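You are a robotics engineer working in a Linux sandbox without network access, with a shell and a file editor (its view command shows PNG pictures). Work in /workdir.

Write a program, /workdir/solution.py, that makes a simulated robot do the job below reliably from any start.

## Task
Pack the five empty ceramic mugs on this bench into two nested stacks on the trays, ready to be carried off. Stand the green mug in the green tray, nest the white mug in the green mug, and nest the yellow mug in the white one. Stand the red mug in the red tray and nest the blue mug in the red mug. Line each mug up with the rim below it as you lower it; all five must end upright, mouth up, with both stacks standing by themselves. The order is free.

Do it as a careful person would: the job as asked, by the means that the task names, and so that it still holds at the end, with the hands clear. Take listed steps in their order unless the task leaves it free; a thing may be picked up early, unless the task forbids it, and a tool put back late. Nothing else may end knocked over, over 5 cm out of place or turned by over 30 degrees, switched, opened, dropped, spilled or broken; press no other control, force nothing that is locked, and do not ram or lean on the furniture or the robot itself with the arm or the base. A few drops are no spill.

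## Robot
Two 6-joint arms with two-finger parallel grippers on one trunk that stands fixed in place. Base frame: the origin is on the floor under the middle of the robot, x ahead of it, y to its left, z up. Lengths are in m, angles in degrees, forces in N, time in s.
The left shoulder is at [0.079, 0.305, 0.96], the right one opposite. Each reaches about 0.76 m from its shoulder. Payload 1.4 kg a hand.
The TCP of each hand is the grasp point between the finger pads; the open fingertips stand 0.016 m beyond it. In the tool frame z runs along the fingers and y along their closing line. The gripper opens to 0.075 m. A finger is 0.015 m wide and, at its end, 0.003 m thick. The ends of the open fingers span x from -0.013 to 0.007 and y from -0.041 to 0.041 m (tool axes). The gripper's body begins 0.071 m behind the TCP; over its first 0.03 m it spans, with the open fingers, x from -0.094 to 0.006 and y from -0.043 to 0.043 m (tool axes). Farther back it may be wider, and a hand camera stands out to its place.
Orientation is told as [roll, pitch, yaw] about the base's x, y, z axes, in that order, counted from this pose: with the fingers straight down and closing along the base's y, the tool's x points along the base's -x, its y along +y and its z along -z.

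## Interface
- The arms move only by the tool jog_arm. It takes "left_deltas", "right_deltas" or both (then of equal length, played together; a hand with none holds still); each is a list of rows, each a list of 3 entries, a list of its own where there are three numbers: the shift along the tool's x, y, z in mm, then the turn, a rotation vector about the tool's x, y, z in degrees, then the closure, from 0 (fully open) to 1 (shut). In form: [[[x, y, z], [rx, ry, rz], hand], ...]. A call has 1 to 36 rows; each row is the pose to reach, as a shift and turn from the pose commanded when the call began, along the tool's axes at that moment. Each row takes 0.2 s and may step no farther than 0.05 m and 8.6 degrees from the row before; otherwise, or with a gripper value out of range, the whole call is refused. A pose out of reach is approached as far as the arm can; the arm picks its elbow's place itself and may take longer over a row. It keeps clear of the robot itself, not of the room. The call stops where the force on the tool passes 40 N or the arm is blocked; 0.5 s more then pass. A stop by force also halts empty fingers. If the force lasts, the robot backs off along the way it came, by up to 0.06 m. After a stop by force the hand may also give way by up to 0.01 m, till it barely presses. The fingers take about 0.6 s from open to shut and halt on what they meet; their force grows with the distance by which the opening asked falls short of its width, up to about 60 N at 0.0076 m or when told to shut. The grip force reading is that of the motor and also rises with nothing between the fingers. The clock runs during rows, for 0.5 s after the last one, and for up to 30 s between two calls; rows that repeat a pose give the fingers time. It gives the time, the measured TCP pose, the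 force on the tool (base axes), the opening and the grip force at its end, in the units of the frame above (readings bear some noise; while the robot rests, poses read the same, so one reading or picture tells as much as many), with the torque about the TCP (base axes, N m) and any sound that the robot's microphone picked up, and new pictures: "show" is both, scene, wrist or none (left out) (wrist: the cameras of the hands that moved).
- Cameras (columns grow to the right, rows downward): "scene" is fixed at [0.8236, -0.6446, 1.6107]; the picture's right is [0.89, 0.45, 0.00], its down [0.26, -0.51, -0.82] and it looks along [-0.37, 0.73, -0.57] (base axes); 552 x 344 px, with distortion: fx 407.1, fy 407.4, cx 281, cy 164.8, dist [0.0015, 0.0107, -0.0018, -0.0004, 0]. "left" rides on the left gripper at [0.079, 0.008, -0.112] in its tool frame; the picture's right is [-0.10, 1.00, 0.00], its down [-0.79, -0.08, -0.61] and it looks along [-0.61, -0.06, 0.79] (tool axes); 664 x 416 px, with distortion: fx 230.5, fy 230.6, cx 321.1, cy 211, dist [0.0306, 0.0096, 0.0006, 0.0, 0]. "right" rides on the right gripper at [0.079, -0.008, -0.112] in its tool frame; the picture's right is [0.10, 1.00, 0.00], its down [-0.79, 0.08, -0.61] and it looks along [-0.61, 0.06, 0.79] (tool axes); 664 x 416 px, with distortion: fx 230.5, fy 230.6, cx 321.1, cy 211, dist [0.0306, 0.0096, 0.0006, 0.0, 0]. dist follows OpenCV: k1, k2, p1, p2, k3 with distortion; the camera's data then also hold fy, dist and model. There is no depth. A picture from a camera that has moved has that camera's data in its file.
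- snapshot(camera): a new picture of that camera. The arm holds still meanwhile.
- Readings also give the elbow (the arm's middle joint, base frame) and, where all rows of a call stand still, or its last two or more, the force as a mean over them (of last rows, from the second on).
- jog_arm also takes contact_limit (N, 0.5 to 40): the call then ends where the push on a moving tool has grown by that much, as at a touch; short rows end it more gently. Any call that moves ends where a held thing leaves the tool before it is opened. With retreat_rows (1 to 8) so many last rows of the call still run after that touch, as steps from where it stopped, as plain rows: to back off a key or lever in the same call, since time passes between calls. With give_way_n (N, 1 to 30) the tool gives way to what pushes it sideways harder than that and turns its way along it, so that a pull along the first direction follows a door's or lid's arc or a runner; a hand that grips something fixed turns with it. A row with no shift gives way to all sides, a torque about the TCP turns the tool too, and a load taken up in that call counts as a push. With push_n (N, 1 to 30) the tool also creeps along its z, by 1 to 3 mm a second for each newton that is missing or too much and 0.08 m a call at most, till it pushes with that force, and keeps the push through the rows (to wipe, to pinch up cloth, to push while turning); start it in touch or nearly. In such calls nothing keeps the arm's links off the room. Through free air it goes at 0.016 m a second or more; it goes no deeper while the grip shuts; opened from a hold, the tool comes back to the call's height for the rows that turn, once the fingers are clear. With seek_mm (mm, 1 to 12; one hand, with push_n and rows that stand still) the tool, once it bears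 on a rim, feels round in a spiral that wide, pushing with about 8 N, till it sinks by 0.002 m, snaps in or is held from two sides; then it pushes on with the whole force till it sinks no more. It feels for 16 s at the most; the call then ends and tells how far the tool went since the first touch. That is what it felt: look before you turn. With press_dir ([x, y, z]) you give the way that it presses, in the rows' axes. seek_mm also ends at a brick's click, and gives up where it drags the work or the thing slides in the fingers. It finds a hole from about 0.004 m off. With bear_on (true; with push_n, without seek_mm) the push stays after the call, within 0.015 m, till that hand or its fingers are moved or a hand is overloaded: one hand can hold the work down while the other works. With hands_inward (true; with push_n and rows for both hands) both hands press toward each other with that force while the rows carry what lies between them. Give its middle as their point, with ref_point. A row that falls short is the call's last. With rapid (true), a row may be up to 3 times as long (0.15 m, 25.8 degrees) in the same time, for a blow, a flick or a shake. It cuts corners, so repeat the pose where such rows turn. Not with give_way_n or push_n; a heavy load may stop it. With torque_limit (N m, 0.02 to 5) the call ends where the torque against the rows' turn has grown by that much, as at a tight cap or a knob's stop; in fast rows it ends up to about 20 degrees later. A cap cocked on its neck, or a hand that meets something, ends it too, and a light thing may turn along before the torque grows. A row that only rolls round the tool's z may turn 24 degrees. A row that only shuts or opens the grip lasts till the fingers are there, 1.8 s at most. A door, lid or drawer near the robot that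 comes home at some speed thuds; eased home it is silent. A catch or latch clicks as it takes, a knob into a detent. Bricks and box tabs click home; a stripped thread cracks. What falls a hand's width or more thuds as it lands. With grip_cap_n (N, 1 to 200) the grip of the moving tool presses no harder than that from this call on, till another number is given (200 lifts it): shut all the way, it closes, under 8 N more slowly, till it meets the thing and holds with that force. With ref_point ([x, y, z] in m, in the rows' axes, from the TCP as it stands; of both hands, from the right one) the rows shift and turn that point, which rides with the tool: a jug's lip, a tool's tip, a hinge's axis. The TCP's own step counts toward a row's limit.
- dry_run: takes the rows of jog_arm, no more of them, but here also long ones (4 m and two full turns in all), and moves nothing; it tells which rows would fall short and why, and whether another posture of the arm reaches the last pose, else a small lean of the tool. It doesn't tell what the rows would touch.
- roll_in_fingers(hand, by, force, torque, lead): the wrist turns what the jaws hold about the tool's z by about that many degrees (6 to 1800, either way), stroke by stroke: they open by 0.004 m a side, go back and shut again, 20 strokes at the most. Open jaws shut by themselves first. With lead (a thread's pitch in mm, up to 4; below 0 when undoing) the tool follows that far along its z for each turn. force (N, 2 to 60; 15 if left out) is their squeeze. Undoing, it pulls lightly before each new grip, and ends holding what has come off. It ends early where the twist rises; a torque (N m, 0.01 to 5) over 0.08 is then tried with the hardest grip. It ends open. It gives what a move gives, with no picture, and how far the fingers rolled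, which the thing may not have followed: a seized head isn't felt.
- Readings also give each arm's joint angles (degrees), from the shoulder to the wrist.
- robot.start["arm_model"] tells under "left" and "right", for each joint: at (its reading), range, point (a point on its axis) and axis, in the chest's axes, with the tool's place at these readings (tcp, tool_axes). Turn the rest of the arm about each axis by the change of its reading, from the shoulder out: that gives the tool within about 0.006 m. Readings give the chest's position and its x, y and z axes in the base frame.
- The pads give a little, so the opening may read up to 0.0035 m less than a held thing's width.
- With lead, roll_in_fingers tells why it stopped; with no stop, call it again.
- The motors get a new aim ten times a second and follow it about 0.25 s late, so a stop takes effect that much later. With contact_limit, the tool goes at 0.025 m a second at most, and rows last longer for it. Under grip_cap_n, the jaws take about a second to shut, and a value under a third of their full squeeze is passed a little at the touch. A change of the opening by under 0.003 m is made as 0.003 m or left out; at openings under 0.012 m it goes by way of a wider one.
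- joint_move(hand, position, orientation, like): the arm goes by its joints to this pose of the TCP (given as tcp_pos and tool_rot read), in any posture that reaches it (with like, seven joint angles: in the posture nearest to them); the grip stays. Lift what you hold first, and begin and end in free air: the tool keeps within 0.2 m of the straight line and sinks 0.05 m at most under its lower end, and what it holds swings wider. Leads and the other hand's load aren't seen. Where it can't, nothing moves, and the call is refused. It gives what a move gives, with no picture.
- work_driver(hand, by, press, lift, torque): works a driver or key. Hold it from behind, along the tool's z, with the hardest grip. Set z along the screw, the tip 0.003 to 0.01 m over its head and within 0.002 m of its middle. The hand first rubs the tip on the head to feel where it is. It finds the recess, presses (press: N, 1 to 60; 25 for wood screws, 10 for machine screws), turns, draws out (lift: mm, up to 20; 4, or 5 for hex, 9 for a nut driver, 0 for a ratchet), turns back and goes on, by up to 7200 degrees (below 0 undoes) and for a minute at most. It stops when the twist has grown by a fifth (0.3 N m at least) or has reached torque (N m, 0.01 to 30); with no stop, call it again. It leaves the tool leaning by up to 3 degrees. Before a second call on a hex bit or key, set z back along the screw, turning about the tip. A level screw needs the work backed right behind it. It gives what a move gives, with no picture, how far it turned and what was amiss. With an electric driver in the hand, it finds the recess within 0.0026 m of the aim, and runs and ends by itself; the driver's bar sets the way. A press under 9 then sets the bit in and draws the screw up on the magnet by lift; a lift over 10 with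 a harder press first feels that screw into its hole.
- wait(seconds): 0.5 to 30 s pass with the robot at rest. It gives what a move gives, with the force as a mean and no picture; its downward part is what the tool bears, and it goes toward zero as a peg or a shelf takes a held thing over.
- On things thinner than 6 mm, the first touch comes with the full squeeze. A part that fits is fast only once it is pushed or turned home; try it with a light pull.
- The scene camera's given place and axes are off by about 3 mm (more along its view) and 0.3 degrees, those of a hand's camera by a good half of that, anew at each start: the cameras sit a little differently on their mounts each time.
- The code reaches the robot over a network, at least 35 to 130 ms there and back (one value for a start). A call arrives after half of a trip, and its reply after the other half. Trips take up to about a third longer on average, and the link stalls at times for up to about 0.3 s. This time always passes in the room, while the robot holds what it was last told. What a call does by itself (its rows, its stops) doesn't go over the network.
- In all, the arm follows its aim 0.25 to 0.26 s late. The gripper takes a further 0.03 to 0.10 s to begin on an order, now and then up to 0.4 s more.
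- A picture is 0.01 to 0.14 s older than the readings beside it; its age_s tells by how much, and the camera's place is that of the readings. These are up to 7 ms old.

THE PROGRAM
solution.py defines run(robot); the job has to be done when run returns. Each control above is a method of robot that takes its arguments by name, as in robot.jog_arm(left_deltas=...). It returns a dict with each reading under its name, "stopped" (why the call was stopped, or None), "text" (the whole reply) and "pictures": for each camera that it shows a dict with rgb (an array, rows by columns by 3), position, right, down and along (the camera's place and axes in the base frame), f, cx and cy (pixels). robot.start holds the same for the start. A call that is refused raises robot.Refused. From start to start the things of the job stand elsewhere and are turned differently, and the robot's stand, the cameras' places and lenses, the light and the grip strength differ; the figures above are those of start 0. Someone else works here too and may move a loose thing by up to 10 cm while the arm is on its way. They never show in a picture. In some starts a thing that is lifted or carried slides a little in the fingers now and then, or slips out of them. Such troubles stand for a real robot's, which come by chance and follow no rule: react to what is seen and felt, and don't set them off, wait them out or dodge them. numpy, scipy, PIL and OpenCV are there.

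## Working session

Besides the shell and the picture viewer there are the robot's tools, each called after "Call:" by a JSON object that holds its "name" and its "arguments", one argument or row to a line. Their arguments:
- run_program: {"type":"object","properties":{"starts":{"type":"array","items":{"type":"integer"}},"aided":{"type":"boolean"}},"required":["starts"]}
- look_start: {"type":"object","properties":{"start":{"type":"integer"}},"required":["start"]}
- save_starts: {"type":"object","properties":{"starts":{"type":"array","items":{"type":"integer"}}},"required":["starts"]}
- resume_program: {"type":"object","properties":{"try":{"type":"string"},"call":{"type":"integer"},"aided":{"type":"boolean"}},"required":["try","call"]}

Start 0 reads:
clock: 0.0
left_tcp_pos: [0.2923, 0.3774, 0.8852]
left_tool_rot: [0.3, -0.1, -0.6]
left_force: [0.3, -0.7, -0.4]
left_torque: [0.01, -0.01, -0.01]
left_gripper_width: 0.075
left_grip_force: 0.1
left_joint angles: [-15.4, 7.2, 0.0, 119.0, 53.6, 90.2, -16.0]
left_elbow: [0.1111, 0.314, 1.222]
right_tcp_pos: [0.306, -0.3005, 0.8844]
right_tool_rot: [0.3, 0.0, 0.0]
right_force: [-0.1, -0.2, 0.5]
right_torque: [0.01, 0.01, -0.05]
right_gripper_width: 0.075
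right_grip_force: 0.1
right_joint angles: [-0.3, 8.0, 0.0, 118.3, 53.6, 89.7, -0.3]
right_elbow: [0.1169, -0.2999, 1.2209]
chest position: [-0.0001, -0.0001, 0.9599]
chest axes: [[1.0, 0.0, 0.0], [0.0, 1.0, 0.0], [0.0, 0.0, 1.0]]
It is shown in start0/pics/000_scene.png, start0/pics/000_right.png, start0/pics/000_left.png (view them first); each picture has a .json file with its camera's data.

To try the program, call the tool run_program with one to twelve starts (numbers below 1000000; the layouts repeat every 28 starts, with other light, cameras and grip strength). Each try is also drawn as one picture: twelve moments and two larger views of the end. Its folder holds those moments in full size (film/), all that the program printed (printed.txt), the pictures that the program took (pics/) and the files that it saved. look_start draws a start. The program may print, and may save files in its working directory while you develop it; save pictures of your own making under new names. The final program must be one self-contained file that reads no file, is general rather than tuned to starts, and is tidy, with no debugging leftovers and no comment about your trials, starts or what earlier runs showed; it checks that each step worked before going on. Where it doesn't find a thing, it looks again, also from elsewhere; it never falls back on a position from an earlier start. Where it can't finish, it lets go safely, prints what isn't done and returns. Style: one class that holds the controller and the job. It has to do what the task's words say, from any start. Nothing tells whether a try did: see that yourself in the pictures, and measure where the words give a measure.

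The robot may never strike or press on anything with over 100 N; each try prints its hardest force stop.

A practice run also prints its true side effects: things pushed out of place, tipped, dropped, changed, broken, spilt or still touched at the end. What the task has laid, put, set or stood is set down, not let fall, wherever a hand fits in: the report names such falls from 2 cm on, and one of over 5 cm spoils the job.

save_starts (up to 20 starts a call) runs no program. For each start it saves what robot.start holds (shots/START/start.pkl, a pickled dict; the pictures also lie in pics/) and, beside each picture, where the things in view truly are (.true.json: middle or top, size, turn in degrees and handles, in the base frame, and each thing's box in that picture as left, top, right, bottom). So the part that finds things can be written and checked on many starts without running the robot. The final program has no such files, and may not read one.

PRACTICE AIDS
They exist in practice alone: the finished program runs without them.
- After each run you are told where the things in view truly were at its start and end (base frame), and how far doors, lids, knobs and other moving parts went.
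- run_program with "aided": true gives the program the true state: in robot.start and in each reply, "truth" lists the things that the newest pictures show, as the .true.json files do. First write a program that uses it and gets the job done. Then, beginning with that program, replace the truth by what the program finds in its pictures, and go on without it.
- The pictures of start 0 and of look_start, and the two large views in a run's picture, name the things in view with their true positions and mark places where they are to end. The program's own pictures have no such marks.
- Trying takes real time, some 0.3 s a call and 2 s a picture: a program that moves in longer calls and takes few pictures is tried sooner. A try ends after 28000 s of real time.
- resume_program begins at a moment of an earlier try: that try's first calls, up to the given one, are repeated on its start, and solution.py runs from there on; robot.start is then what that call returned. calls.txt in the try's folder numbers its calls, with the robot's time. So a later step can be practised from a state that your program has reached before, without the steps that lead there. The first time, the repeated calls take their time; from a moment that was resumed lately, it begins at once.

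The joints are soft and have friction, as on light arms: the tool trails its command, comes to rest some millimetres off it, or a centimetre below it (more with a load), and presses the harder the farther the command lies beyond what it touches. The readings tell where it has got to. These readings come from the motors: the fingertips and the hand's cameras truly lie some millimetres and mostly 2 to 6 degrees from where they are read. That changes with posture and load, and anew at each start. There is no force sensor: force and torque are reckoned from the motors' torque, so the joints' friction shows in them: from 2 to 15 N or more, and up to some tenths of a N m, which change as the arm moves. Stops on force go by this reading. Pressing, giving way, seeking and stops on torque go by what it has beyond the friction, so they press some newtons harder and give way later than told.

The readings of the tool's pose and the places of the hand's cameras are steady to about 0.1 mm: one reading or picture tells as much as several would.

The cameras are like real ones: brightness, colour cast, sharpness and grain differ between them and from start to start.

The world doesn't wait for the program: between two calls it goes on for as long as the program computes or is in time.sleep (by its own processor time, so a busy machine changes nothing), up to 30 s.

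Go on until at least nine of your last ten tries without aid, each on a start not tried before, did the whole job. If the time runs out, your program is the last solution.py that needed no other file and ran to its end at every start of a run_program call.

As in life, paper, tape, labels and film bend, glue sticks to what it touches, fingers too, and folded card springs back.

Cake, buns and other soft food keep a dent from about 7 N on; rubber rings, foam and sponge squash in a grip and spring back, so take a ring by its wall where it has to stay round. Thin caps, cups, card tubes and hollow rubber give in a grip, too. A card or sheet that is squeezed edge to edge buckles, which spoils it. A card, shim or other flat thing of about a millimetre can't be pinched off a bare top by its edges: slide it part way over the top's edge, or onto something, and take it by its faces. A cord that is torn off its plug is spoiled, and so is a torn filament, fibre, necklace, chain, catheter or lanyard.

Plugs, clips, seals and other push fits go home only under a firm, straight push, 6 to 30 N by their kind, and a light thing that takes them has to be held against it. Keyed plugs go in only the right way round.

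```bash
cd /workdir; ls -laR . | head -50; cat start0/pics/*.json; nproc; python3 -c "import cv2, scipy, numpy; print(cv2.__version__, scipy.__version__, numpy.__version__)"; python3 --version; pip list 2>/dev/null
```

```text
.:
total 16
drwxr-xr-x  4 agent agent 4096 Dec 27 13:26 .
drwxr-xr-x 22 root  root  4096 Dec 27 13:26 ..
drwxr-xr-x  2 agent agent 4096 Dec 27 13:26 pics
drwxr-xr-x  3 agent agent 4096 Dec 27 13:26 start0

./pics:
total 8
drwxr-xr-x 2 agent agent 4096 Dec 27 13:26 .
drwxr-xr-x 4 agent agent 4096 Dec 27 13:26 ..

./start0:
total 12
drwxr-xr-x 3 agent agent 4096 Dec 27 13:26 .
drwxr-xr-x 4 agent agent 4096 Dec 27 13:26 ..
drwxr-xr-x 2 agent agent 4096 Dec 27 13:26 pics

./start0/pics:
total 968
drwxr-xr-x 2 agent agent   4096 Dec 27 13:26 .
drwxr-xr-x 3 agent agent   4096 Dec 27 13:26 ..
-rw-r--r-- 1 agent agent    272 Jan  1  1970 000_left.json
-rw-r--r-- 1 agent agent 372577 Jan  1  1970 000_left.png
-rw-r--r-- 1 agent agent    271 Jan  1  1970 000_right.json
-rw-r--r-- 1 agent agent 307033 Jan  1  1970 000_right.png
-rw-r--r-- 1 agent agent    275 Jan  1  1970 000_scene.json
-rw-r--r-- 1 agent agent 289179 Jan  1  1970 000_scene.png
{"position": [0.2142, 0.3853, 0.9968], "right": [0.1073, 0.9943, 0.0055], "down": [0.7847, -0.088, 0.6136], "along": [0.6105, -0.0615, -0.7896], "f": 230.5, "cx": 321.1, "cy": 211.0, "fy": 230.6, "dist": [0.0306, 0.0096, 0.0006, 0.0, 0], "model": "radial", "age_s": 0.041}{"position": [0.2271, -0.3093, 0.9963], "right": [-0.0987, 0.9951, 0.0053], "down": [0.7862, 0.0747, 0.6134], "along": [0.61, 0.0647, -0.7898], "f": 230.5, "cx": 321.1, "cy": 211.0, "fy": 230.6, "dist": [0.0306, 0.0096, 0.0006, 0.0, 0], "model": "radial", "age_s": 0.041}{"position": [0.8236, -0.6446, 1.6107], "right": [0.8918, 0.4525, 0.0], "down": [0.257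, -0.5066, -0.823], "along": [-0.3724, 0.7339, -0.5681], "f": 407.1, "cx": 281.0, "cy": 164.8, "fy": 407.4, "dist": [0.0015, 0.0107, -0.0018, -0.0004, 0], "model": "radial", "age_s": 0.049}2
4.12.0 1.16.1 2.3.5
Python 3.13.15
```

View /workdir/start0/pics/000_scene.png

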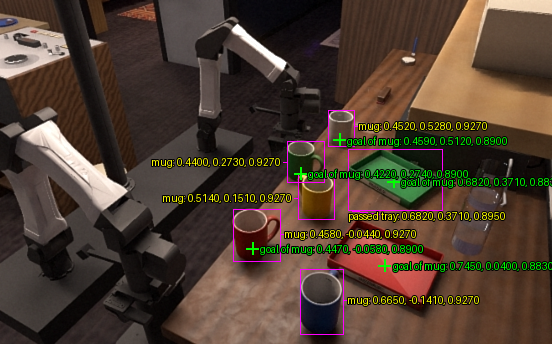

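View /workdir/start0/pics/000_right.png

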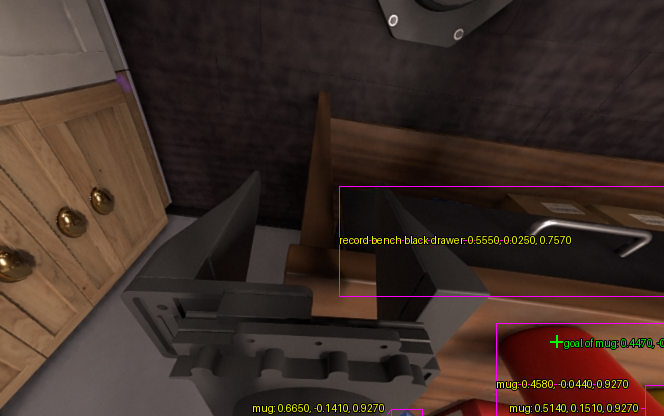

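View /workdir/start0/pics/000_left.png

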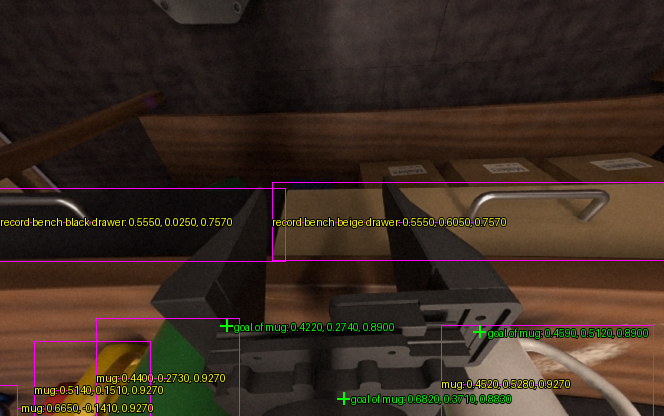

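Call:
{"name": "save_starts", "arguments": {
  "starts": [0,1,2,3,4,5,6,7,8,9,10,11,12,13]
}}

```text
shots/0: start.pkl, pics/000_scene.true.json, pics/000_right.true.json, pics/000_left.true.json
shots/1: start.pkl, pics/000_scene.true.json, pics/000_right.true.json, pics/000_left.true.json
shots/2: start.pkl, pics/000_scene.true.json, pics/000_right.true.json, pics/000_left.true.json
shots/3: start.pkl, pics/000_scene.true.json, pics/000_right.true.json, pics/000_left.true.json
shots/4: start.pkl, pics/000_scene.true.json, pics/000_right.true.json, pics/000_left.true.json
shots/5: start.pkl, pics/000_scene.true.json, pics/000_right.true.json, pics/000_left.true.json
shots/6: start.pkl, pics/000_scene.true.json, pics/000_right.true.json, pics/000_left.true.json
shots/7: start.pkl, pics/000_scene.true.json, pics/000_right.true.json, pics/000_left.true.json
shots/8: start.pkl, pics/000_scene.true.json, pics/000_right.true.json, pics/000_left.true.json
shots/9: start.pkl, pics/000_scene.true.json, pics/000_right.true.json, pics/000_left.true.json
shots/10: start.pkl, pics/000_scene.true.json, pics/000_right.true.json, pics/000_left.true.json
shots/11: start.pkl, pics/000_scene.true.json, pics/000_right.true.json, pics/000_left.true.json
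shots/12: start.pkl, pics/000_scene.true.json, pics/000_right.true.json, pics/000_left.true.json
shots/13: start.pkl, pics/000_scene.true.json, pics/000_right.true.json, pics/000_left.true.json
```

```bash
cd /workdir; ls -R shots/0; cat shots/0/pics/000_scene.true.json; python3 -c "
import pickle
s=pickle.load(open('shots/0/start.pkl','rb'))
for k,v in s.items():
    if k=='pictures':
        for c,p in v.items():
            print(c,{a:(b if a!='rgb' else b.shape) for a,b in p.items()})
    else: print(k,repr(v))
"
```

```text
shots/0:
pics
start.pkl

shots/0/pics:
000_left.json
000_left.png
000_left.true.json
000_right.json
000_right.png
000_right.true.json
000_scene.json
000_scene.png
000_scene.true.json
{"time_s": 0.0, "things": [{"name": "mug", "centre": [0.44, 0.273, 0.927], "size": [0.116, 0.078, 0.095], "yaw": -4.0, "tilt": 0, "foot_top_z": [0.88, 0.975], "handles": [[0.493, 0.269, 0.935]], "box": [287, 141, 324, 182]}, {"name": "passed tray", "top": [0.682, 0.371, 0.883], "size": [0.208, 0.148], "yaw": -22.0}, {"name": "mug", "centre": [0.452, 0.528, 0.927], "size": [0.116, 0.078, 0.095], "yaw": 114.0, "tilt": 0, "foot_top_z": [0.88, 0.975], "handles": [[0.43, 0.577, 0.935]], "box": [328, 110, 354, 146]}, {"name": "mug", "centre": [0.514, 0.151, 0.927], "size": [0.116, 0.078, 0.095], "yaw": 154.0, "tilt": 0, "foot_top_z": [0.88, 0.975], "handles": [[0.466, 0.174, 0.935]], "box": [298, 174, 334, 219]}, {"name": "mug", "centre": [0.458, -0.044, 0.927], "size": [0.116, 0.078, 0.095], "yaw": 53.0, "tilt": 0, "foot_top_z": [0.88, 0.975], "handles": [[0.49, -0.001, 0.935]], "box": [233, 209, 280, 261]}, {"name": "repair tray", "top": [0.745, 0.04, 0.883], "size": [0.208, 0.148], "yaw": -7.0}, {"name": "mug", "centre": [0.665, -0.141, 0.927], "size": [0.116, 0.078,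 0.095], "yaw": 86.0, "tilt": 0, "foot_top_z": [0.88, 0.975], "handles": [[0.668, -0.088, 0.935]], "box": [300, 269, 343, 334]}, {"name": "record bench beige drawer", "centre": [0.555, 0.605, 0.757], "handles": [[0.367, 0.605, 0.78]], "moves": "slides", "axis": [-1.0, 0.0, 0.0], "now": 0.0, "shut_open": [0.0, 0.34]}, {"name": "passed tray", "centre": [0.682, 0.371, 0.895], "size": [0.22, 0.16, 0.03], "yaw": -22.0, "tilt": 0, "foot_top_z": [0.88, 0.91], "box": [348, 149, 442, 210]}, {"name": "record bench black drawer", "centre": [0.555, 0.025, 0.757], "handles": [[0.367, 0.025, 0.78]], "moves": "slides", "axis": [-1.0, 0.0, 0.0], "now": 0.0, "shut_open": [0.0, 0.34]}]}stopped None
text 'clock: 0.0\nleft_tcp_pos: [0.2923, 0.3774, 0.8852]\nleft_tool_rot: [0.3, -0.1, -0.6]\nleft_force: [0.3, -0.7, -0.4]\nleft_torque: [0.01, -0.01, -0.01]\nleft_gripper_width: 0.075\nleft_grip_force: 0.1\nleft_joint angles: [-15.4, 7.2, 0.0, 119.0, 53.6, 90.2, -16.0]\nleft_elbow: [0.1111, 0.314, 1.222]\nright_tcp_pos: [0.306, -0.3005, 0.8844]\nright_tool_rot: [0.3, 0.0, 0.0]\nright_force: [-0.1, -0.2, 0.5]\nright_torque: [0.01, 0.01, -0.05]\nright_gripper_width: 0.075\nright_grip_force: 0.1\nright_joint angles: [-0.3, 8.0, 0.0, 118.3, 53.6, 89.7, -0.3]\nright_elbow: [0.1169, -0.2999, 1.2209]\nchest position: [-0.0001, -0.0001, 0.9599]\nchest axes: [[1.0, 0.0, 0.0], [0.0, 1.0, 0.0], [0.0, 0.0, 1.0]]'
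clock 0.0
left_tcp_pos [0.2923, 0.3774, 0.8852]
left_tool_rot [0.3, -0.1, -0.6]
left_force [0.3, -0.7, -0.4]
left_torque [0.01, -0.01, -0.01]
left_gripper_width 0.075
left_grip_force 0.1
left_joint angles [-15.4, 7.2, 0.0, 119.0, 53.6, 90.2, -16.0]
left_elbow [0.1111, 0.314, 1.222]
right_tcp_pos [0.306, -0.3005, 0.8844]
right_tool_rot [0.3, 0.0, 0.0]
right_force [-0.1, -0.2, 0.5]
right_torque [0.01, 0.01, -0.05]
right_gripper_width 0.075
right_grip_force 0.1
right_joint angles [-0.3, 8.0, 0.0, 118.3, 53.6, 89.7, -0.3]
right_elbow [0.1169, -0.2999, 1.2209]
chest position [-0.0001, -0.0001, 0.9599]
chest axes [[1.0, 0.0, 0.0], [0.0, 1.0, 0.0], [0.0, 0.0, 1.0]]
scene {'position': array([ 0.8236, -0.6446,  1.6107]), 'right': array([0.8918, 0.4525, 0.    ]), 'down': array([ 0.257 , -0.5066, -0.823 ]), 'along': array([-0.3724,  0.7339, -0.5681]), 'f': 407.1, 'cx': 281.0, 'cy': 164.8, 'fy': 407.4, 'dist': array([ 0.0015,  0.0107, -0.0018, -0.0004,  0.    ]), 'model': 'radial', 'age_s': 0.049, 'rgb': (344, 552, 3)}
right {'position': array([ 0.2271, -0.3093,  0.9963]), 'right': array([-0.0987,  0.9951,  0.0053]), 'down': array([0.7862, 0.0747, 0.6134]), 'along': array([ 0.61  ,  0.0647, -0.7898]), 'f': 230.5, 'cx': 321.1, 'cy': 211.0, 'fy': 230.6, 'dist': array([0.0306, 0.0096, 0.0006, 0.    , 0.    ]), 'model': 'radial', 'age_s': 0.041, 'rgb': (416, 664, 3)}
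left {'position': array([0.2142, 0.3853, 0.9968]), 'right': array([0.1073, 0.9943, 0.0055]), 'down': array([ 0.7847, -0.088 ,  0.6136]), 'along': array([ 0.6105, -0.0615, -0.7896]), 'f': 230.5, 'cx': 321.1, 'cy': 211.0, 'fy': 230.6, 'dist': array([0.0306, 0.0096, 0.0006, 0.    , 0.    ]), 'model': 'radial', 'age_s': 0.041, 'rgb': (416, 664, 3)}
arm_model {'left': {'at': [-15.42, 7.2, 0.0, 119.0, 53.62, 90.22, -16.02], 'range': [[-148.0, 173.0], [-88.0, 118.0], [0.0, 0.0], [2.0, 175.0], [-88.0, 88.0], [2.0, 178.0], [-118.0, 118.0]], 'point': [[0.06, 0.3, -0.0409], [0.0793, 0.3053, 0.0], [0.0793, 0.3053, 0.0], [0.1112, 0.3141, 0.2619], [0.3359, 0.3761, 0.1657], [0.3742, 0.3867, 0.0918], [0.3362, 0.3764, 0.0564]], 'axis': [[0.0, 0.0, -1.0], [-0.266, 0.964, 0.0], [0.0, 0.0, 0.0], [-0.266, 0.964, 0.0], [-0.266, 0.964, 0.0], [0.964, 0.266, 0.0033], [-0.0021, -0.0046, 1.0]], 'slides': [False, False, False, False, False, False, False], 'tcp': [0.2925, 0.3774, -0.0747], 'tool_axes': [[-0.9999, 0.0103, -0.0021], [0.0103, 0.9999, 0.0046], [0.0021, 0.0046, -1.0]]}, 'right': {'at': [-0.26, 8.0, 0.0, 118.3, 53.65, 89.72, -0.31], 'range': [[-148.0, 173.0], [-88.0, 118.0], [0.0, 0.0], [2.0, 175.0], [-88.0, 88.0], [2.0, 178.0], [-118.0, 118.0]], 'point': [[0.06, -0.3, -0.0409], [0.08, -0.3001, 0.0], [0.08, -0.3001, 0.0], [0.1167, -0.3002, 0.2614], [0.3497, -0.3013, 0.1647], [0.3893, -0.3015, 0.0908], [0.3498, -0.3011, 0.0554]], 'axis': [[0.0, 0.0, 1.0], [0.0045, 1.0, 0.0], [0.0, 0.0, 0.0], [0.0045, 1.0, 0.0], [0.0045, 1.0, 0.0], [-1.0, 0.0045, -0.0008], [0.0008, 0.0049, -1.0]], 'slides': [False, False, False, False, False, False, False], 'tcp': [0.3059, -0.3005, -0.0756], 'tool_axes': [[-1.0, -0.0008, -0.0008], [-0.0008, 1.0, 0.0049], [0.0008, 0.0049, -1.0]]}}
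```

Call:
{"name": "save_starts", "arguments": {
  "starts": [14,15,16,17,18,19,20,21,22,23,24,25,26,27]
}}

```text
shots/14: start.pkl, pics/000_scene.true.json, pics/000_right.true.json, pics/000_left.true.json
shots/15: start.pkl, pics/000_scene.true.json, pics/000_right.true.json, pics/000_left.true.json
shots/16: start.pkl, pics/000_scene.true.json, pics/000_right.true.json, pics/000_left.true.json
shots/17: start.pkl, pics/000_scene.true.json, pics/000_right.true.json, pics/000_left.true.json
shots/18: start.pkl, pics/000_scene.true.json, pics/000_right.true.json, pics/000_left.true.json
shots/19: start.pkl, pics/000_scene.true.json, pics/000_right.true.json, pics/000_left.true.json
shots/20: start.pkl, pics/000_scene.true.json, pics/000_right.true.json, pics/000_left.true.json
shots/21: start.pkl, pics/000_scene.true.json, pics/000_right.true.json, pics/000_left.true.json
shots/22: start.pkl, pics/000_scene.true.json, pics/000_right.true.json, pics/000_left.true.json
shots/23: start.pkl, pics/000_scene.true.json, pics/000_right.true.json, pics/000_left.true.json
shots/24: start.pkl, pics/000_scene.true.json, pics/000_right.true.json, pics/000_left.true.json
shots/25: start.pkl, pics/000_scene.true.json, pics/000_right.true.json, pics/000_left.true.json
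shots/26: start.pkl, pics/000_scene.true.json, pics/000_right.true.json, pics/000_left.true.json
shots/27: start.pkl, pics/000_scene.true.json, pics/000_right.true.json, pics/000_left.true.json
```

```bash
cd /workdir; mkdir -p dev; cat > dev/mont.py <<'E'
import pickle,json,numpy as np,cv2
from PIL import Image
ims=[]
for i in range(28):
    s=pickle.load(open(f'shots/{i}/start.pkl','rb'))
    im=s['pictures']['scene']['rgb'].copy()
    cv2.putText(im,str(i),(5,25),0,0.8,(255,255,0),2)
    ims.append(im)
    t=json.load(open(f'shots/{i}/pics/000_scene.true.json'))
    p=s['pictures']['scene']
    print(i,im.shape,p['position'],p['along'],p['f'],s['left_tcp_pos'],s['right_tcp_pos'],s['chest position'])
    for th in t['things']:
        if 'drawer' in th['name'] or 'top' in th: continue
        print('    ',th['name'],th['centre'],th['size'],th['yaw'],th.get('foot_top_z'),th.get('box'))
for k in range(0,28,9):
    sub=ims[k:k+9]
    while len(sub)<9: sub.append(np.zeros_like(ims[0]))
    Image.fromarray(np.vstack([np.hstack(sub[j:j+3]) for j in range(0,9,3)])).save(f'dev/m{k}.png')
E
python3 dev/mont.py
```

```text
0 (344, 552, 3) [ 0.8236 -0.6446  1.6107] [-0.3724  0.7339 -0.5681] 407.1 [0.2923, 0.3774, 0.8852] [0.306, -0.3005, 0.8844] [-0.0001, -0.0001, 0.9599]
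     mug [0.44, 0.273, 0.927] [0.116, 0.078, 0.095] -4.0 [0.88, 0.975] [287, 141, 324, 182]
     mug [0.452, 0.528, 0.927] [0.116, 0.078, 0.095] 114.0 [0.88, 0.975] [328, 110, 354, 146]
     mug [0.514, 0.151, 0.927] [0.116, 0.078, 0.095] 154.0 [0.88, 0.975] [298, 174, 334, 219]
     mug [0.458, -0.044, 0.927] [0.116, 0.078, 0.095] 53.0 [0.88, 0.975] [233, 209, 280, 261]
     mug [0.665, -0.141, 0.927] [0.116, 0.078, 0.095] 86.0 [0.88, 0.975] [300, 269, 343, 334]
     passed tray [0.682, 0.371, 0.895] [0.22, 0.16, 0.03] -22.0 [0.88, 0.91] [348, 149, 442, 210]
1 (344, 552, 3) [0.6474 0.6987 1.8646] [-0.1883 -0.5596 -0.8071] 316.7 [0.2846, 0.5741, 0.8881] [0.3069, -0.3004, 0.8845] [0.0, 0.0001, 0.96]
     mug [0.463, 0.326, 0.927] [0.116, 0.078, 0.095] 110.0 [0.88, 0.975] [284, 212, 314, 249]
     mug [0.492, 0.468, 0.927] [0.116, 0.078, 0.095] -14.0 [0.88, 0.975] [288, 262, 331, 298]
     mug [0.528, 0.052, 0.927] [0.116, 0.078, 0.095] 0.0 [0.88, 0.975] [241, 155, 273, 187]
     mug [0.458, -0.215, 0.927] [0.116, 0.078, 0.095] 6.0 [0.88, 0.975] [242, 101, 269, 130]
     mug [0.65, -0.282, 0.927] [0.116, 0.078, 0.095] -93.0 [0.88, 0.975] [194, 104, 217, 135]
     velvet brush [0.507, 0.705, 0.896] [0.11, 0.03, 0.033] -90.0 [0.88, 0.913] None
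     repair tray [0.67, -0.12, 0.895] [0.22, 0.16, 0.03] -2.0 [0.88, 0.91] [179, 130, 243, 177]
2 (344, 552, 3) [0.5844 0.5466 1.7877] [-0.0227 -0.6167 -0.7869] 360.9 [0.3961, 0.3029, 0.8873] [0.3979, -0.3009, 0.8853] [0.0001, 0.0003, 0.9599]
     mug [0.541, 0.065, 0.927] [0.116, 0.078, 0.095] -65.0 [0.88, 0.975] [279, 199, 310, 245]
     mug [0.615, 0.248, 0.927] [0.116, 0.078, 0.095] -6.0 [0.88, 0.975] [240, 265, 289, 310]
     mug [0.617, -0.096, 0.927] [0.116, 0.078, 0.095] -175.0 [0.88, 0.975] [242, 154, 282, 192]
     mug [0.533, -0.242, 0.927] [0.116, 0.078, 0.095] 103.0 [0.88, 0.975] [274, 114, 300, 151]
     mug [0.568, -0.467, 0.927] [0.116, 0.078, 0.095] 163.0 [0.88, 0.975] [259, 72, 289, 106]
     repair tray [0.732, -0.253, 0.895] [0.22, 0.16, 0.03] 178.0 [0.88, 0.91] [191, 122, 263, 164]Traceback (most recent call last):
  File "/workdir/dev/mont.py", line 14, in <module>
    print('    ',th['name'],th['centre'],th['size'],th['yaw'],th.get('foot_top_z'),th.get('box'))
                                         ~~^^^^^^^^
KeyError: 'size'
```

View /workdir/dev/m0.png

```text
The path /workdir/dev/m0.png does not exist. Please provide a valid path.
```

```bash
cd /workdir; cat > dev/mont.py <<'E'
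import pickle,json,numpy as np,cv2
from PIL import Image
ims=[]
for i in range(28):
    s=pickle.load(open(f'shots/{i}/start.pkl','rb'))
    im=s['pictures']['scene']['rgb'].copy()
    cv2.putText(im,str(i),(5,25),0,0.8,(255,255,0),2)
    ims.append(im)
    t=json.load(open(f'shots/{i}/pics/000_scene.true.json'))
    p=s['pictures']['scene']
    print(i,np.round(p['position'],2),p['f'],np.round(s['left_tcp_pos'],2),np.round(s['right_tcp_pos'],2))
    o=''
    for th in t['things']:
        if th['name']=='mug': o+=' (%.2f %.2f %d)'%(*th['centre'][:2],th['yaw'])
        elif 'tray' in th['name'] and 'top' in th: o+=' %s(%.2f %.2f %.3f %d)'%(th['name'][:1].upper(),*th['top'],th['yaw'])
    print('   ',o, set(tuple(th['size']) for th in t['things'] if th['name']=='mug'), [th['name'] for th in t['things'] if th['name']!='mug' and 'tray' not in th['name'] and 'drawer' not in th['name']])
for k in range(0,28,9):
    sub=ims[k:k+9]
    while len(sub)<9: sub.append(np.zeros_like(ims[0]))
    Image.fromarray(np.vstack([np.hstack(sub[j:j+3]) for j in range(0,9,3)])).save(f'dev/m{k}.png')
E
python3 dev/mont.py
```

```text
0 [ 0.82 -0.64  1.61] 407.1 [0.29 0.38 0.89] [ 0.31 -0.3   0.88]
     (0.44 0.27 -4) P(0.68 0.37 0.883 -22) (0.45 0.53 114) (0.51 0.15 154) (0.46 -0.04 53) R(0.74 0.04 0.883 -7) (0.67 -0.14 86) {(0.116, 0.078, 0.095)} []
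1 [0.65 0.7  1.86] 316.7 [0.28 0.57 0.89] [ 0.31 -0.3   0.88]
     (0.46 0.33 110) P(0.65 0.19 0.884 0) (0.49 0.47 -14) (0.53 0.05 0) (0.46 -0.21 6) R(0.67 -0.12 0.883 -2) (0.65 -0.28 -93) {(0.116, 0.078, 0.095)} ['velvet brush']
2 [0.58 0.55 1.79] 360.9 [0.4  0.3  0.89] [ 0.4  -0.3   0.89]
     (0.54 0.07 -65) P(0.81 0.08 0.883 0) (0.61 0.25 -6) (0.62 -0.10 -175) (0.53 -0.24 103) R(0.73 -0.25 0.883 178) (0.57 -0.47 163) {(0.116, 0.078, 0.095)} ['record cleaner pump button']
3 [ 0.39 -0.72  1.55] 401.1 [0.29 0.38 0.89] [ 0.31 -0.3   0.88]
     (0.40 0.22 23) P(0.70 0.22 0.883 -96) (0.51 0.37 -53) (0.44 0.10 18) (0.47 -0.05 -73) R(0.70 -0.04 0.883 20) (0.51 -0.22 93) {(0.116, 0.078, 0.095)} ['record cleaner pump button']
4 [ 0.51 -0.9   1.55] 399.4 [0.31 0.3  0.88] [ 0.31 -0.3   0.88]
     (0.43 0.05 7) P(0.69 0.10 0.883 149) (0.47 0.20 -14) (0.50 -0.09 3) (0.49 -0.26 -177) R(0.79 -0.23 0.883 -1) (0.50 -0.40 97) {(0.116, 0.078, 0.095)} ['record cleaner pump button']
5 [ 0.61 -0.62  1.72] 309.8 [0.31 0.3  0.88] [ 0.3  -0.3   0.88]
     (0.55 0.11 -78) P(0.71 0.14 0.883 -87) (0.57 0.35 -37) (0.43 -0.02 -86) (0.46 -0.17 -90) R(0.62 -0.15 0.883 0) (0.68 -0.32 -127) {(0.116, 0.078, 0.095)} ['record cleaner pump button']
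6 [0.39 0.57 1.79] 348.2 [0.29 0.38 0.88] [ 0.29 -0.38  0.88]
     (0.40 0.25 180) P(0.60 0.13 0.883 0) (0.52 0.29 -69) (0.45 -0.05 176) (0.40 -0.23 -143) R(0.64 -0.17 0.883 -93) (0.56 -0.34 0) {(0.116, 0.078, 0.095)} []
7 [0.08 0.81 1.93] 477.1 [0.3  0.3  0.89] [ 0.31 -0.3   0.88]
     (0.46 0.17 79) P(0.67 0.13 0.883 179) (0.59 0.31 -78) (0.45 0.01 -65) (0.45 -0.14 167) R(0.68 -0.06 0.883 -176) (0.65 -0.42 16) {(0.116, 0.078, 0.095)} ['record cleaner pump button']
8 [0.54 0.68 1.81] 307.7 [0.29 0.38 0.88] [ 0.3  -0.3   0.88]
     (0.43 0.26 92) P(0.65 0.19 0.884 0) (0.58 0.45 22) (0.46 0.05 102) (0.50 -0.14 50) R(0.69 -0.06 0.883 -96) (0.56 -0.38 99) {(0.116, 0.078, 0.095)} ['velvet brush', 'record cleaner pump button']
9 [-0.02  0.5   1.79] 394.6 [0.29 0.38 0.88] [ 0.31 -0.3   0.88]
     (0.43 0.25 160) P(0.70 0.27 0.883 75) (0.51 0.52 -162) (0.41 0.08 -95) (0.40 -0.13 -100) R(0.73 -0.09 0.883 -174) (0.48 -0.31 -143) {(0.116, 0.078, 0.095)} ['record cleaner pump button']
10 [ 0.32 -0.73  1.63] 334.6 [0.3  0.3  0.89] [ 0.29 -0.38  0.88]
     (0.47 0.13 -78) P(0.65 0.10 0.883 0) (0.53 0.39 -148) (0.43 -0.05 110) (0.44 -0.24 -45) R(0.65 -0.18 0.883 0) (0.64 -0.36 133) {(0.116, 0.078, 0.095)} ['record cleaner pump button']
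11 [0.28 0.55 1.76] 347.8 [0.31 0.3  0.88] [ 0.29 -0.38  0.88]
     (0.43 0.03 90) P(0.59 0.03 0.883 0) (0.48 0.29 57) (0.50 -0.11 3) (0.43 -0.27 -90) R(0.67 -0.27 0.883 -5) (0.60 -0.43 26) {(0.116, 0.078, 0.095)} ['velvet brush', 'record cleaner pump button']
12 [0.86 0.87 1.59] 337.1 [0.4  0.3  0.89] [ 0.31 -0.3   0.88]
     (0.54 0.23 90) P(0.69 0.23 0.883 0) (0.62 0.52 -96) (0.57 0.08 175) (0.60 -0.10 64) R(0.78 0.00 0.883 82) (0.53 -0.34 -80) {(0.116, 0.078, 0.095)} ['record cleaner pump button', 'record cleaner vacuum switch']
13 [0.1  0.7  2.15] 459.7 [0.24 0.46 1.03] [ 0.29 -0.38  0.88]
     (0.39 0.30 76) P(0.67 0.09 0.883 -172) (0.58 0.37 151) (0.47 0.05 3) (0.38 -0.21 -77) R(0.60 -0.11 0.883 0) (0.68 -0.29 45) {(0.116, 0.078, 0.095)} ['record cleaner pump button']
14 [0.6  0.58 1.79] 306.6 [0.31 0.3  0.88] [ 0.31 -0.3   0.88]
     (0.43 0.11 118) P(0.71 0.04 0.883 19) (0.55 0.37 -173) (0.50 -0.08 -18) (0.44 -0.25 -100) R(0.71 -0.23 0.883 -5) (0.53 -0.41 -75) {(0.116, 0.078, 0.095)} ['velvet brush', 'record cleaner pump button']
15 [ 0.38 -0.65  2.15] 466.3 [0.31 0.3  0.88] [ 0.31 -0.3   0.88]
     (0.47 0.31 98) P(0.70 0.29 0.883 -93) (0.52 0.53 47) (0.42 0.17 12) (0.44 -0.05 -49) R(0.63 -0.03 0.883 -92) (0.46 -0.22 1) {(0.116, 0.078, 0.095)} ['record cleaner pump button']
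16 [0.26 0.52 1.83] 382.6 [0.29 0.38 0.88] [ 0.31 -0.3   0.88]
     (0.38 0.19 -105) P(0.68 0.14 0.883 65) (0.48 0.36 -92) (0.47 0.03 -93) (0.43 -0.17 -92) R(0.66 -0.10 0.883 5) (0.64 -0.36 155) {(0.116, 0.078, 0.095)} ['record cleaner pump button']
17 [ 0.22 -0.46  1.86] 360.1 [0.24 0.6  0.89] [ 0.31 -0.3   0.88]
     (0.48 0.33 87) P(0.71 0.37 0.883 161) (0.48 0.49 157) (0.47 0.15 -111) (0.46 -0.02 -78) R(0.73 0.07 0.883 -76) (0.59 -0.26 174) {(0.116, 0.078, 0.095)} ['velvet brush']
18 [ 0.75 -0.61  1.71] 364.2 [0.31 0.3  0.88] [ 0.31 -0.3   0.88]
     (0.43 0.13 90) P(0.59 0.13 0.883 0) (0.52 0.30 134) (0.44 -0.04 161) (0.47 -0.21 -62) R(0.67 -0.16 0.883 -16) (0.51 -0.36 -63) {(0.116, 0.078, 0.095)} ['record cleaner pump button', 'velvet brush']
19 [ 0.51 -0.76  2.06] 428.5 [0.31 0.3  0.89] [ 0.31 -0.3   0.88]
     (0.45 0.20 -87) P(0.67 0.20 0.883 133) (0.46 0.47 -157) (0.44 0.06 -142) (0.45 -0.11 87) R(0.65 -0.06 0.883 166) (0.63 -0.26 -137) {(0.116, 0.078, 0.095)} []
20 [ 0.76 -0.64  1.79] 331.5 [0.31 0.3  0.89] [ 0.29 -0.38  0.88]
     (0.44 0.07 170) P(0.64 0.05 0.883 -6) (0.49 0.32 126) (0.47 -0.10 0) (0.43 -0.27 -90) R(0.72 -0.24 0.883 -160) (0.55 -0.43 72) {(0.116, 0.078, 0.095)} ['velvet brush', 'record cleaner pump button']
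21 [0.14 0.49 1.85] 393.8 [0.31 0.3  0.88] [ 0.3  -0.3   0.88]
     (0.45 0.12 -94) P(0.61 0.20 0.884 94) (0.53 0.44 122) (0.48 0.00 0) (0.40 -0.17 -109) R(0.70 -0.12 0.883 -98) (0.54 -0.35 19) {(0.116, 0.078, 0.095)} ['record cleaner pump button']
22 [0.44 0.94 1.71] 333.3 [0.31 0.3  0.88] [ 0.31 -0.3   0.88]
     (0.48 0.31 -111) P(0.72 0.22 0.883 173) (0.45 0.58 151) (0.53 0.16 0) (0.46 -0.01 117) R(0.63 -0.02 0.883 87) (0.69 -0.26 -30) {(0.116, 0.078, 0.095)} ['record cleaner pump button']
23 [ 0.48 -0.62  1.82] 347.0 [0.31 0.3  0.89] [ 0.31 -0.3   0.88]
     (0.48 0.10 -34) P(0.71 0.03 0.883 74) (0.47 0.22 -2) (0.46 -0.06 -96) (0.51 -0.23 166) R(0.73 -0.23 0.883 4) (0.51 -0.37 9) {(0.116, 0.078, 0.095)} ['record cleaner pump button']
24 [ 0.75 -0.91  1.89] 475.5 [0.31 0.3  0.89] [ 0.31 -0.3   0.88]
     (0.46 0.13 90) P(0.64 0.17 0.883 -3) (0.48 0.44 -71) (0.44 -0.00 89) (0.48 -0.18 -82) R(0.68 -0.12 0.883 -128) (0.46 -0.33 101) {(0.116, 0.078, 0.095)} ['record cleaner pump button']
25 [ 0.49 -1.04  1.81] 458.1 [0.31 0.3  0.89] [ 0.31 -0.3   0.88]
     (0.41 0.14 129) P(0.60 0.14 0.884 0) (0.53 0.45 120) (0.48 0.00 0) (0.43 -0.12 78) R(0.68 -0.14 0.883 93) (0.59 -0.37 -17) {(0.116, 0.078, 0.095)} ['record cleaner pump button', 'velvet brush', 'velvet lips']
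26 [0.5  0.97 1.83] 477.1 [0.31 0.3  0.88] [ 0.31 -0.3   0.88]
     (0.45 0.17 -147) P(0.65 0.10 0.883 0) (0.55 0.32 13) (0.45 0.00 92) (0.44 -0.17 107) R(0.67 -0.21 0.883 -174) (0.65 -0.37 13) {(0.116, 0.078, 0.095)} ['record cleaner pump button', 'record cleaner vacuum switch']
27 [0.5 0.7 1.8] 313.8 [0.31 0.3  0.88] [ 0.31 -0.3   0.88]
     (0.45 0.17 -178) P(0.75 0.28 0.883 9) (0.51 0.43 47) (0.46 -0.06 -77) (0.45 -0.22 -73) R(0.67 -0.10 0.883 -178) (0.61 -0.28 92) {(0.116, 0.078, 0.095)} []
```

View /workdir/dev/m0.png

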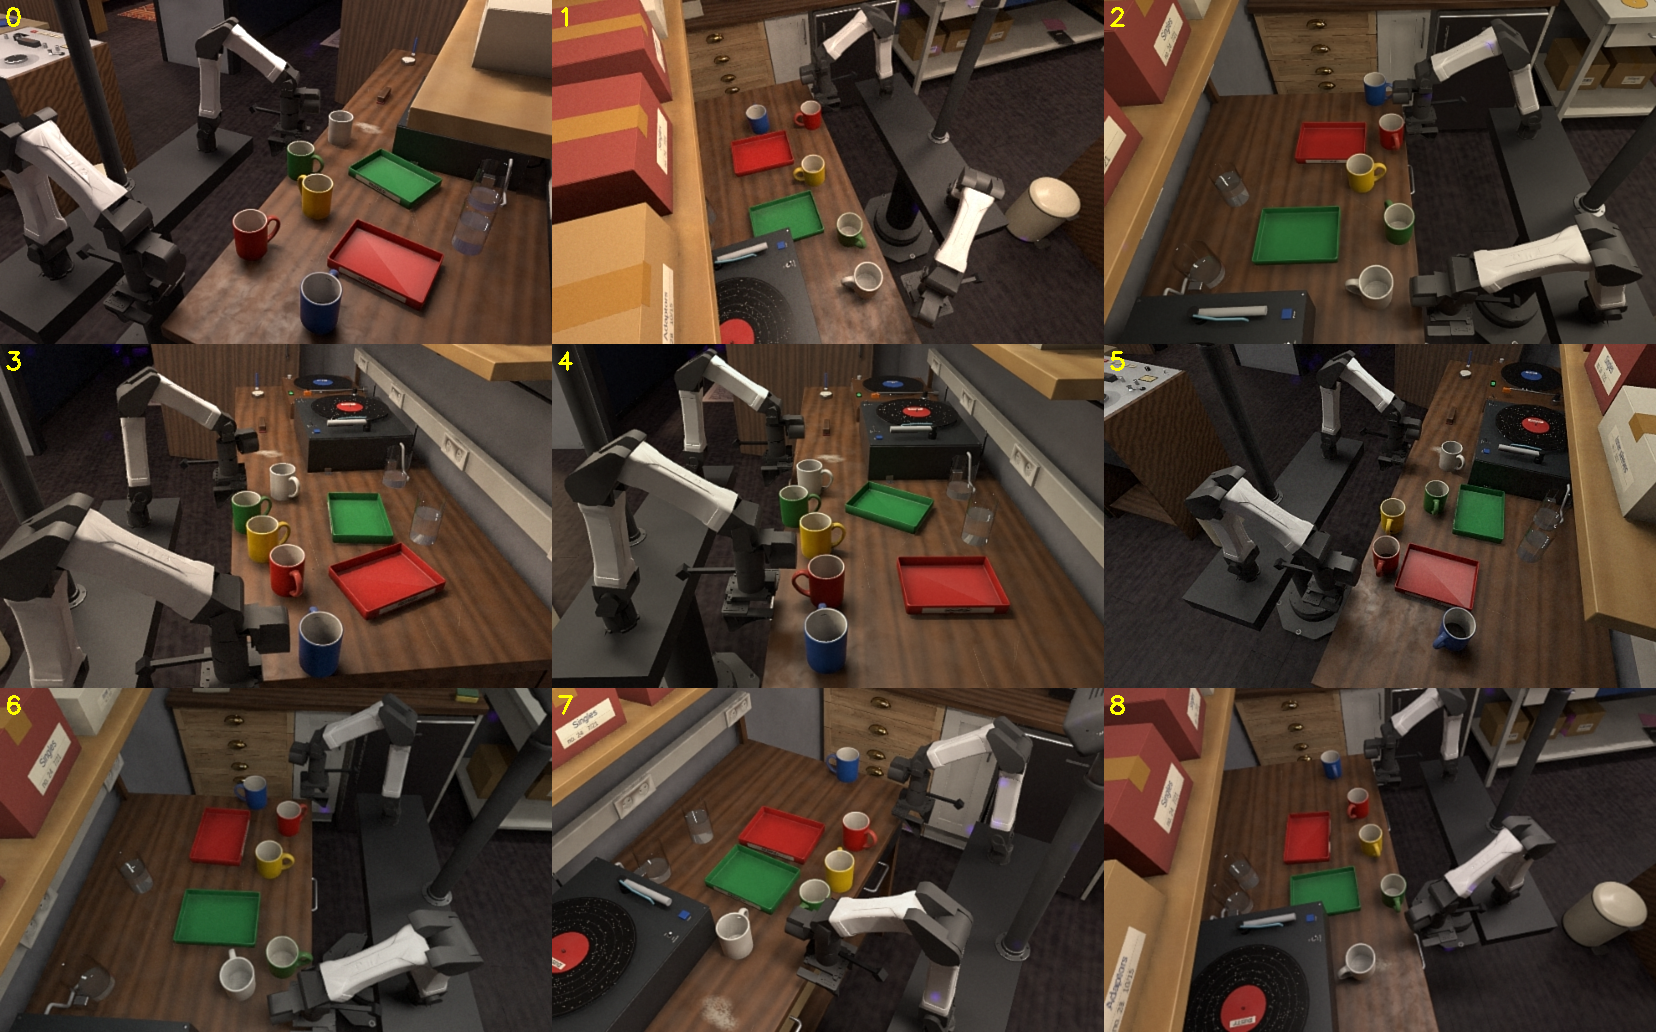

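View /workdir/dev/m9.png

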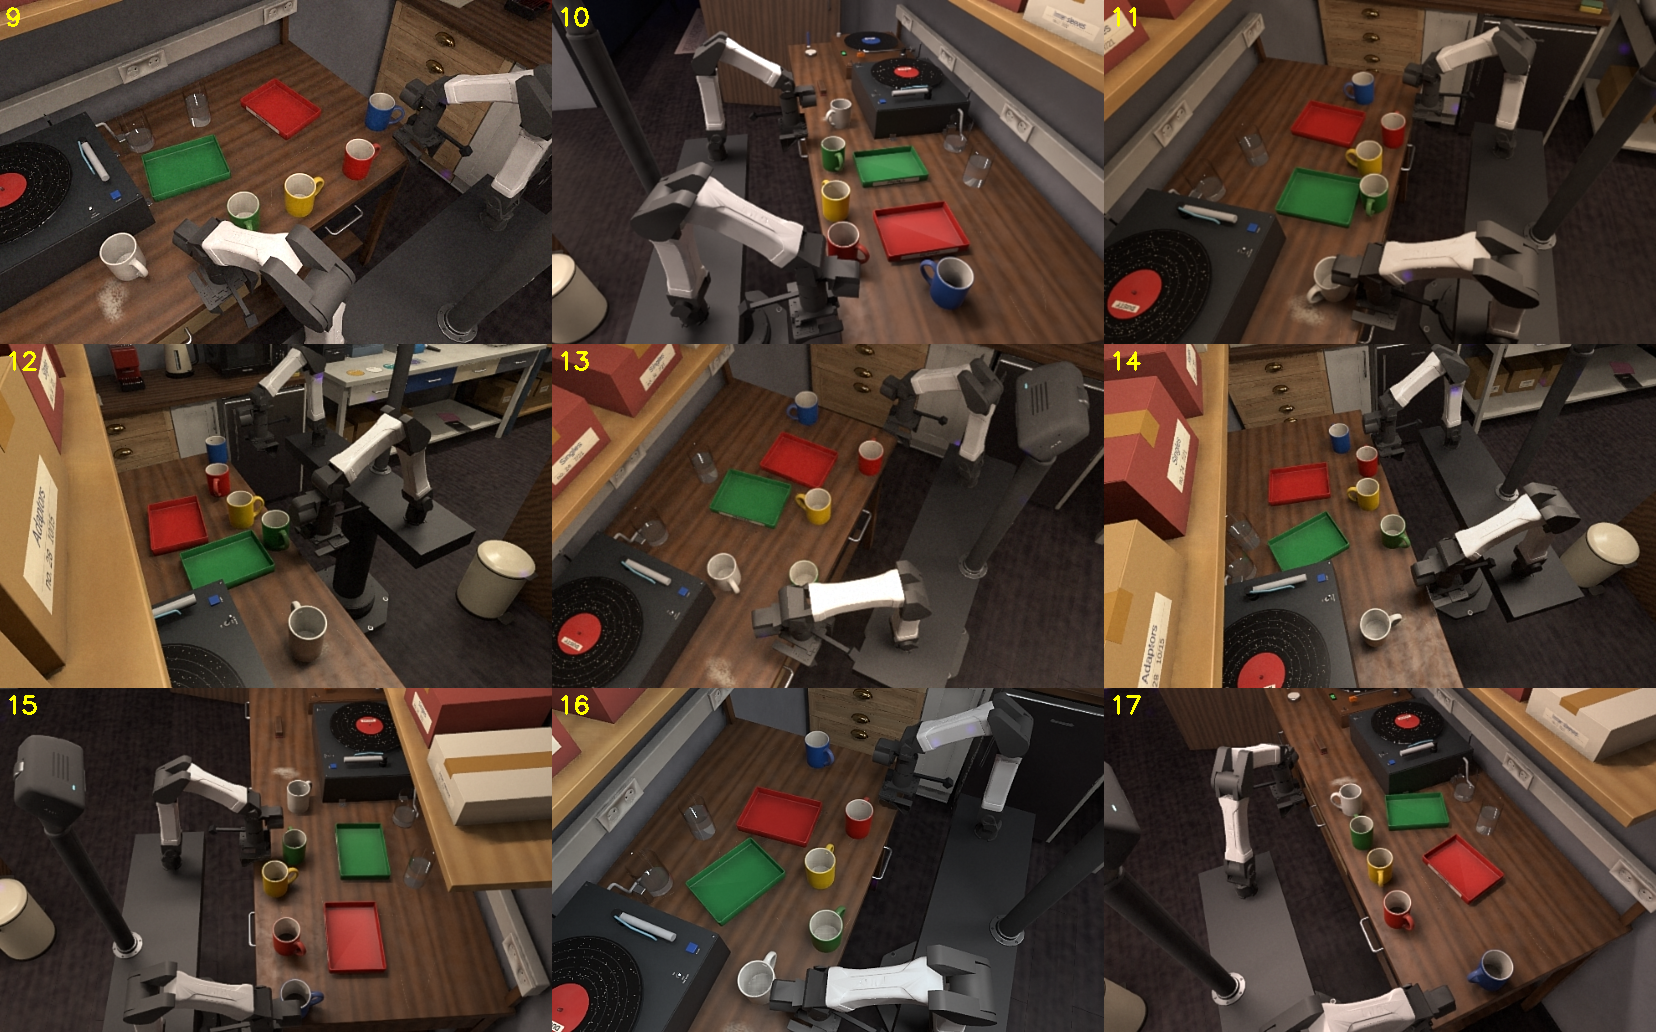

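View /workdir/dev/m18.png

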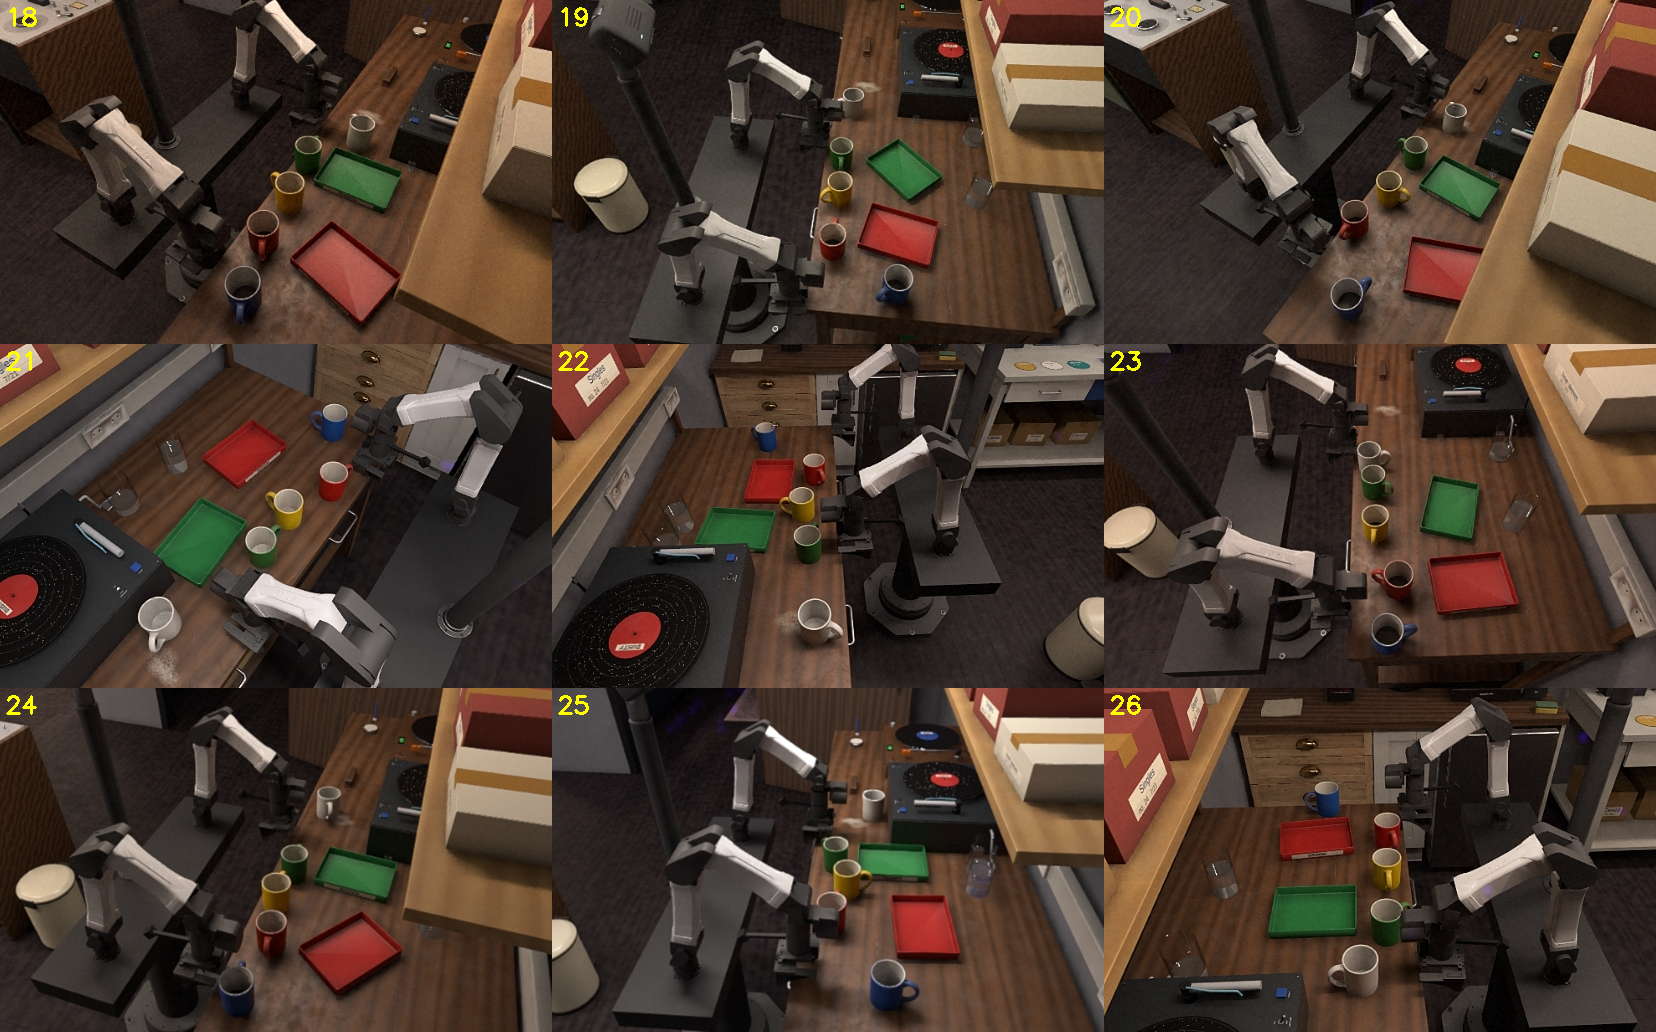

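```bash
cd /workdir; cat > dev/z.py <<'E'
import pickle,json,numpy as np,cv2
from PIL import Image
def sc(i,c='scene'): return pickle.load(open(f'shots/{i}/start.pkl','rb'))['pictures'][c]['rgb']
def crop(i,x0,y0,w,h,k,g=0.7):
    a=sc(i)[y0:y0+h,x0:x0+w]
    a=(255*(a/255.)**g).astype(np.uint8)
    return cv2.resize(a,None,fx=k,fy=k,interpolation=cv2.INTER_CUBIC)
a=crop(4,110,150,200,190,4); b=crop(0,200,90,200,190,4)
Image.fromarray(np.hstack([a,b])).save('dev/z.png')
E
python3 dev/z.py
```

```text
(no output)
```

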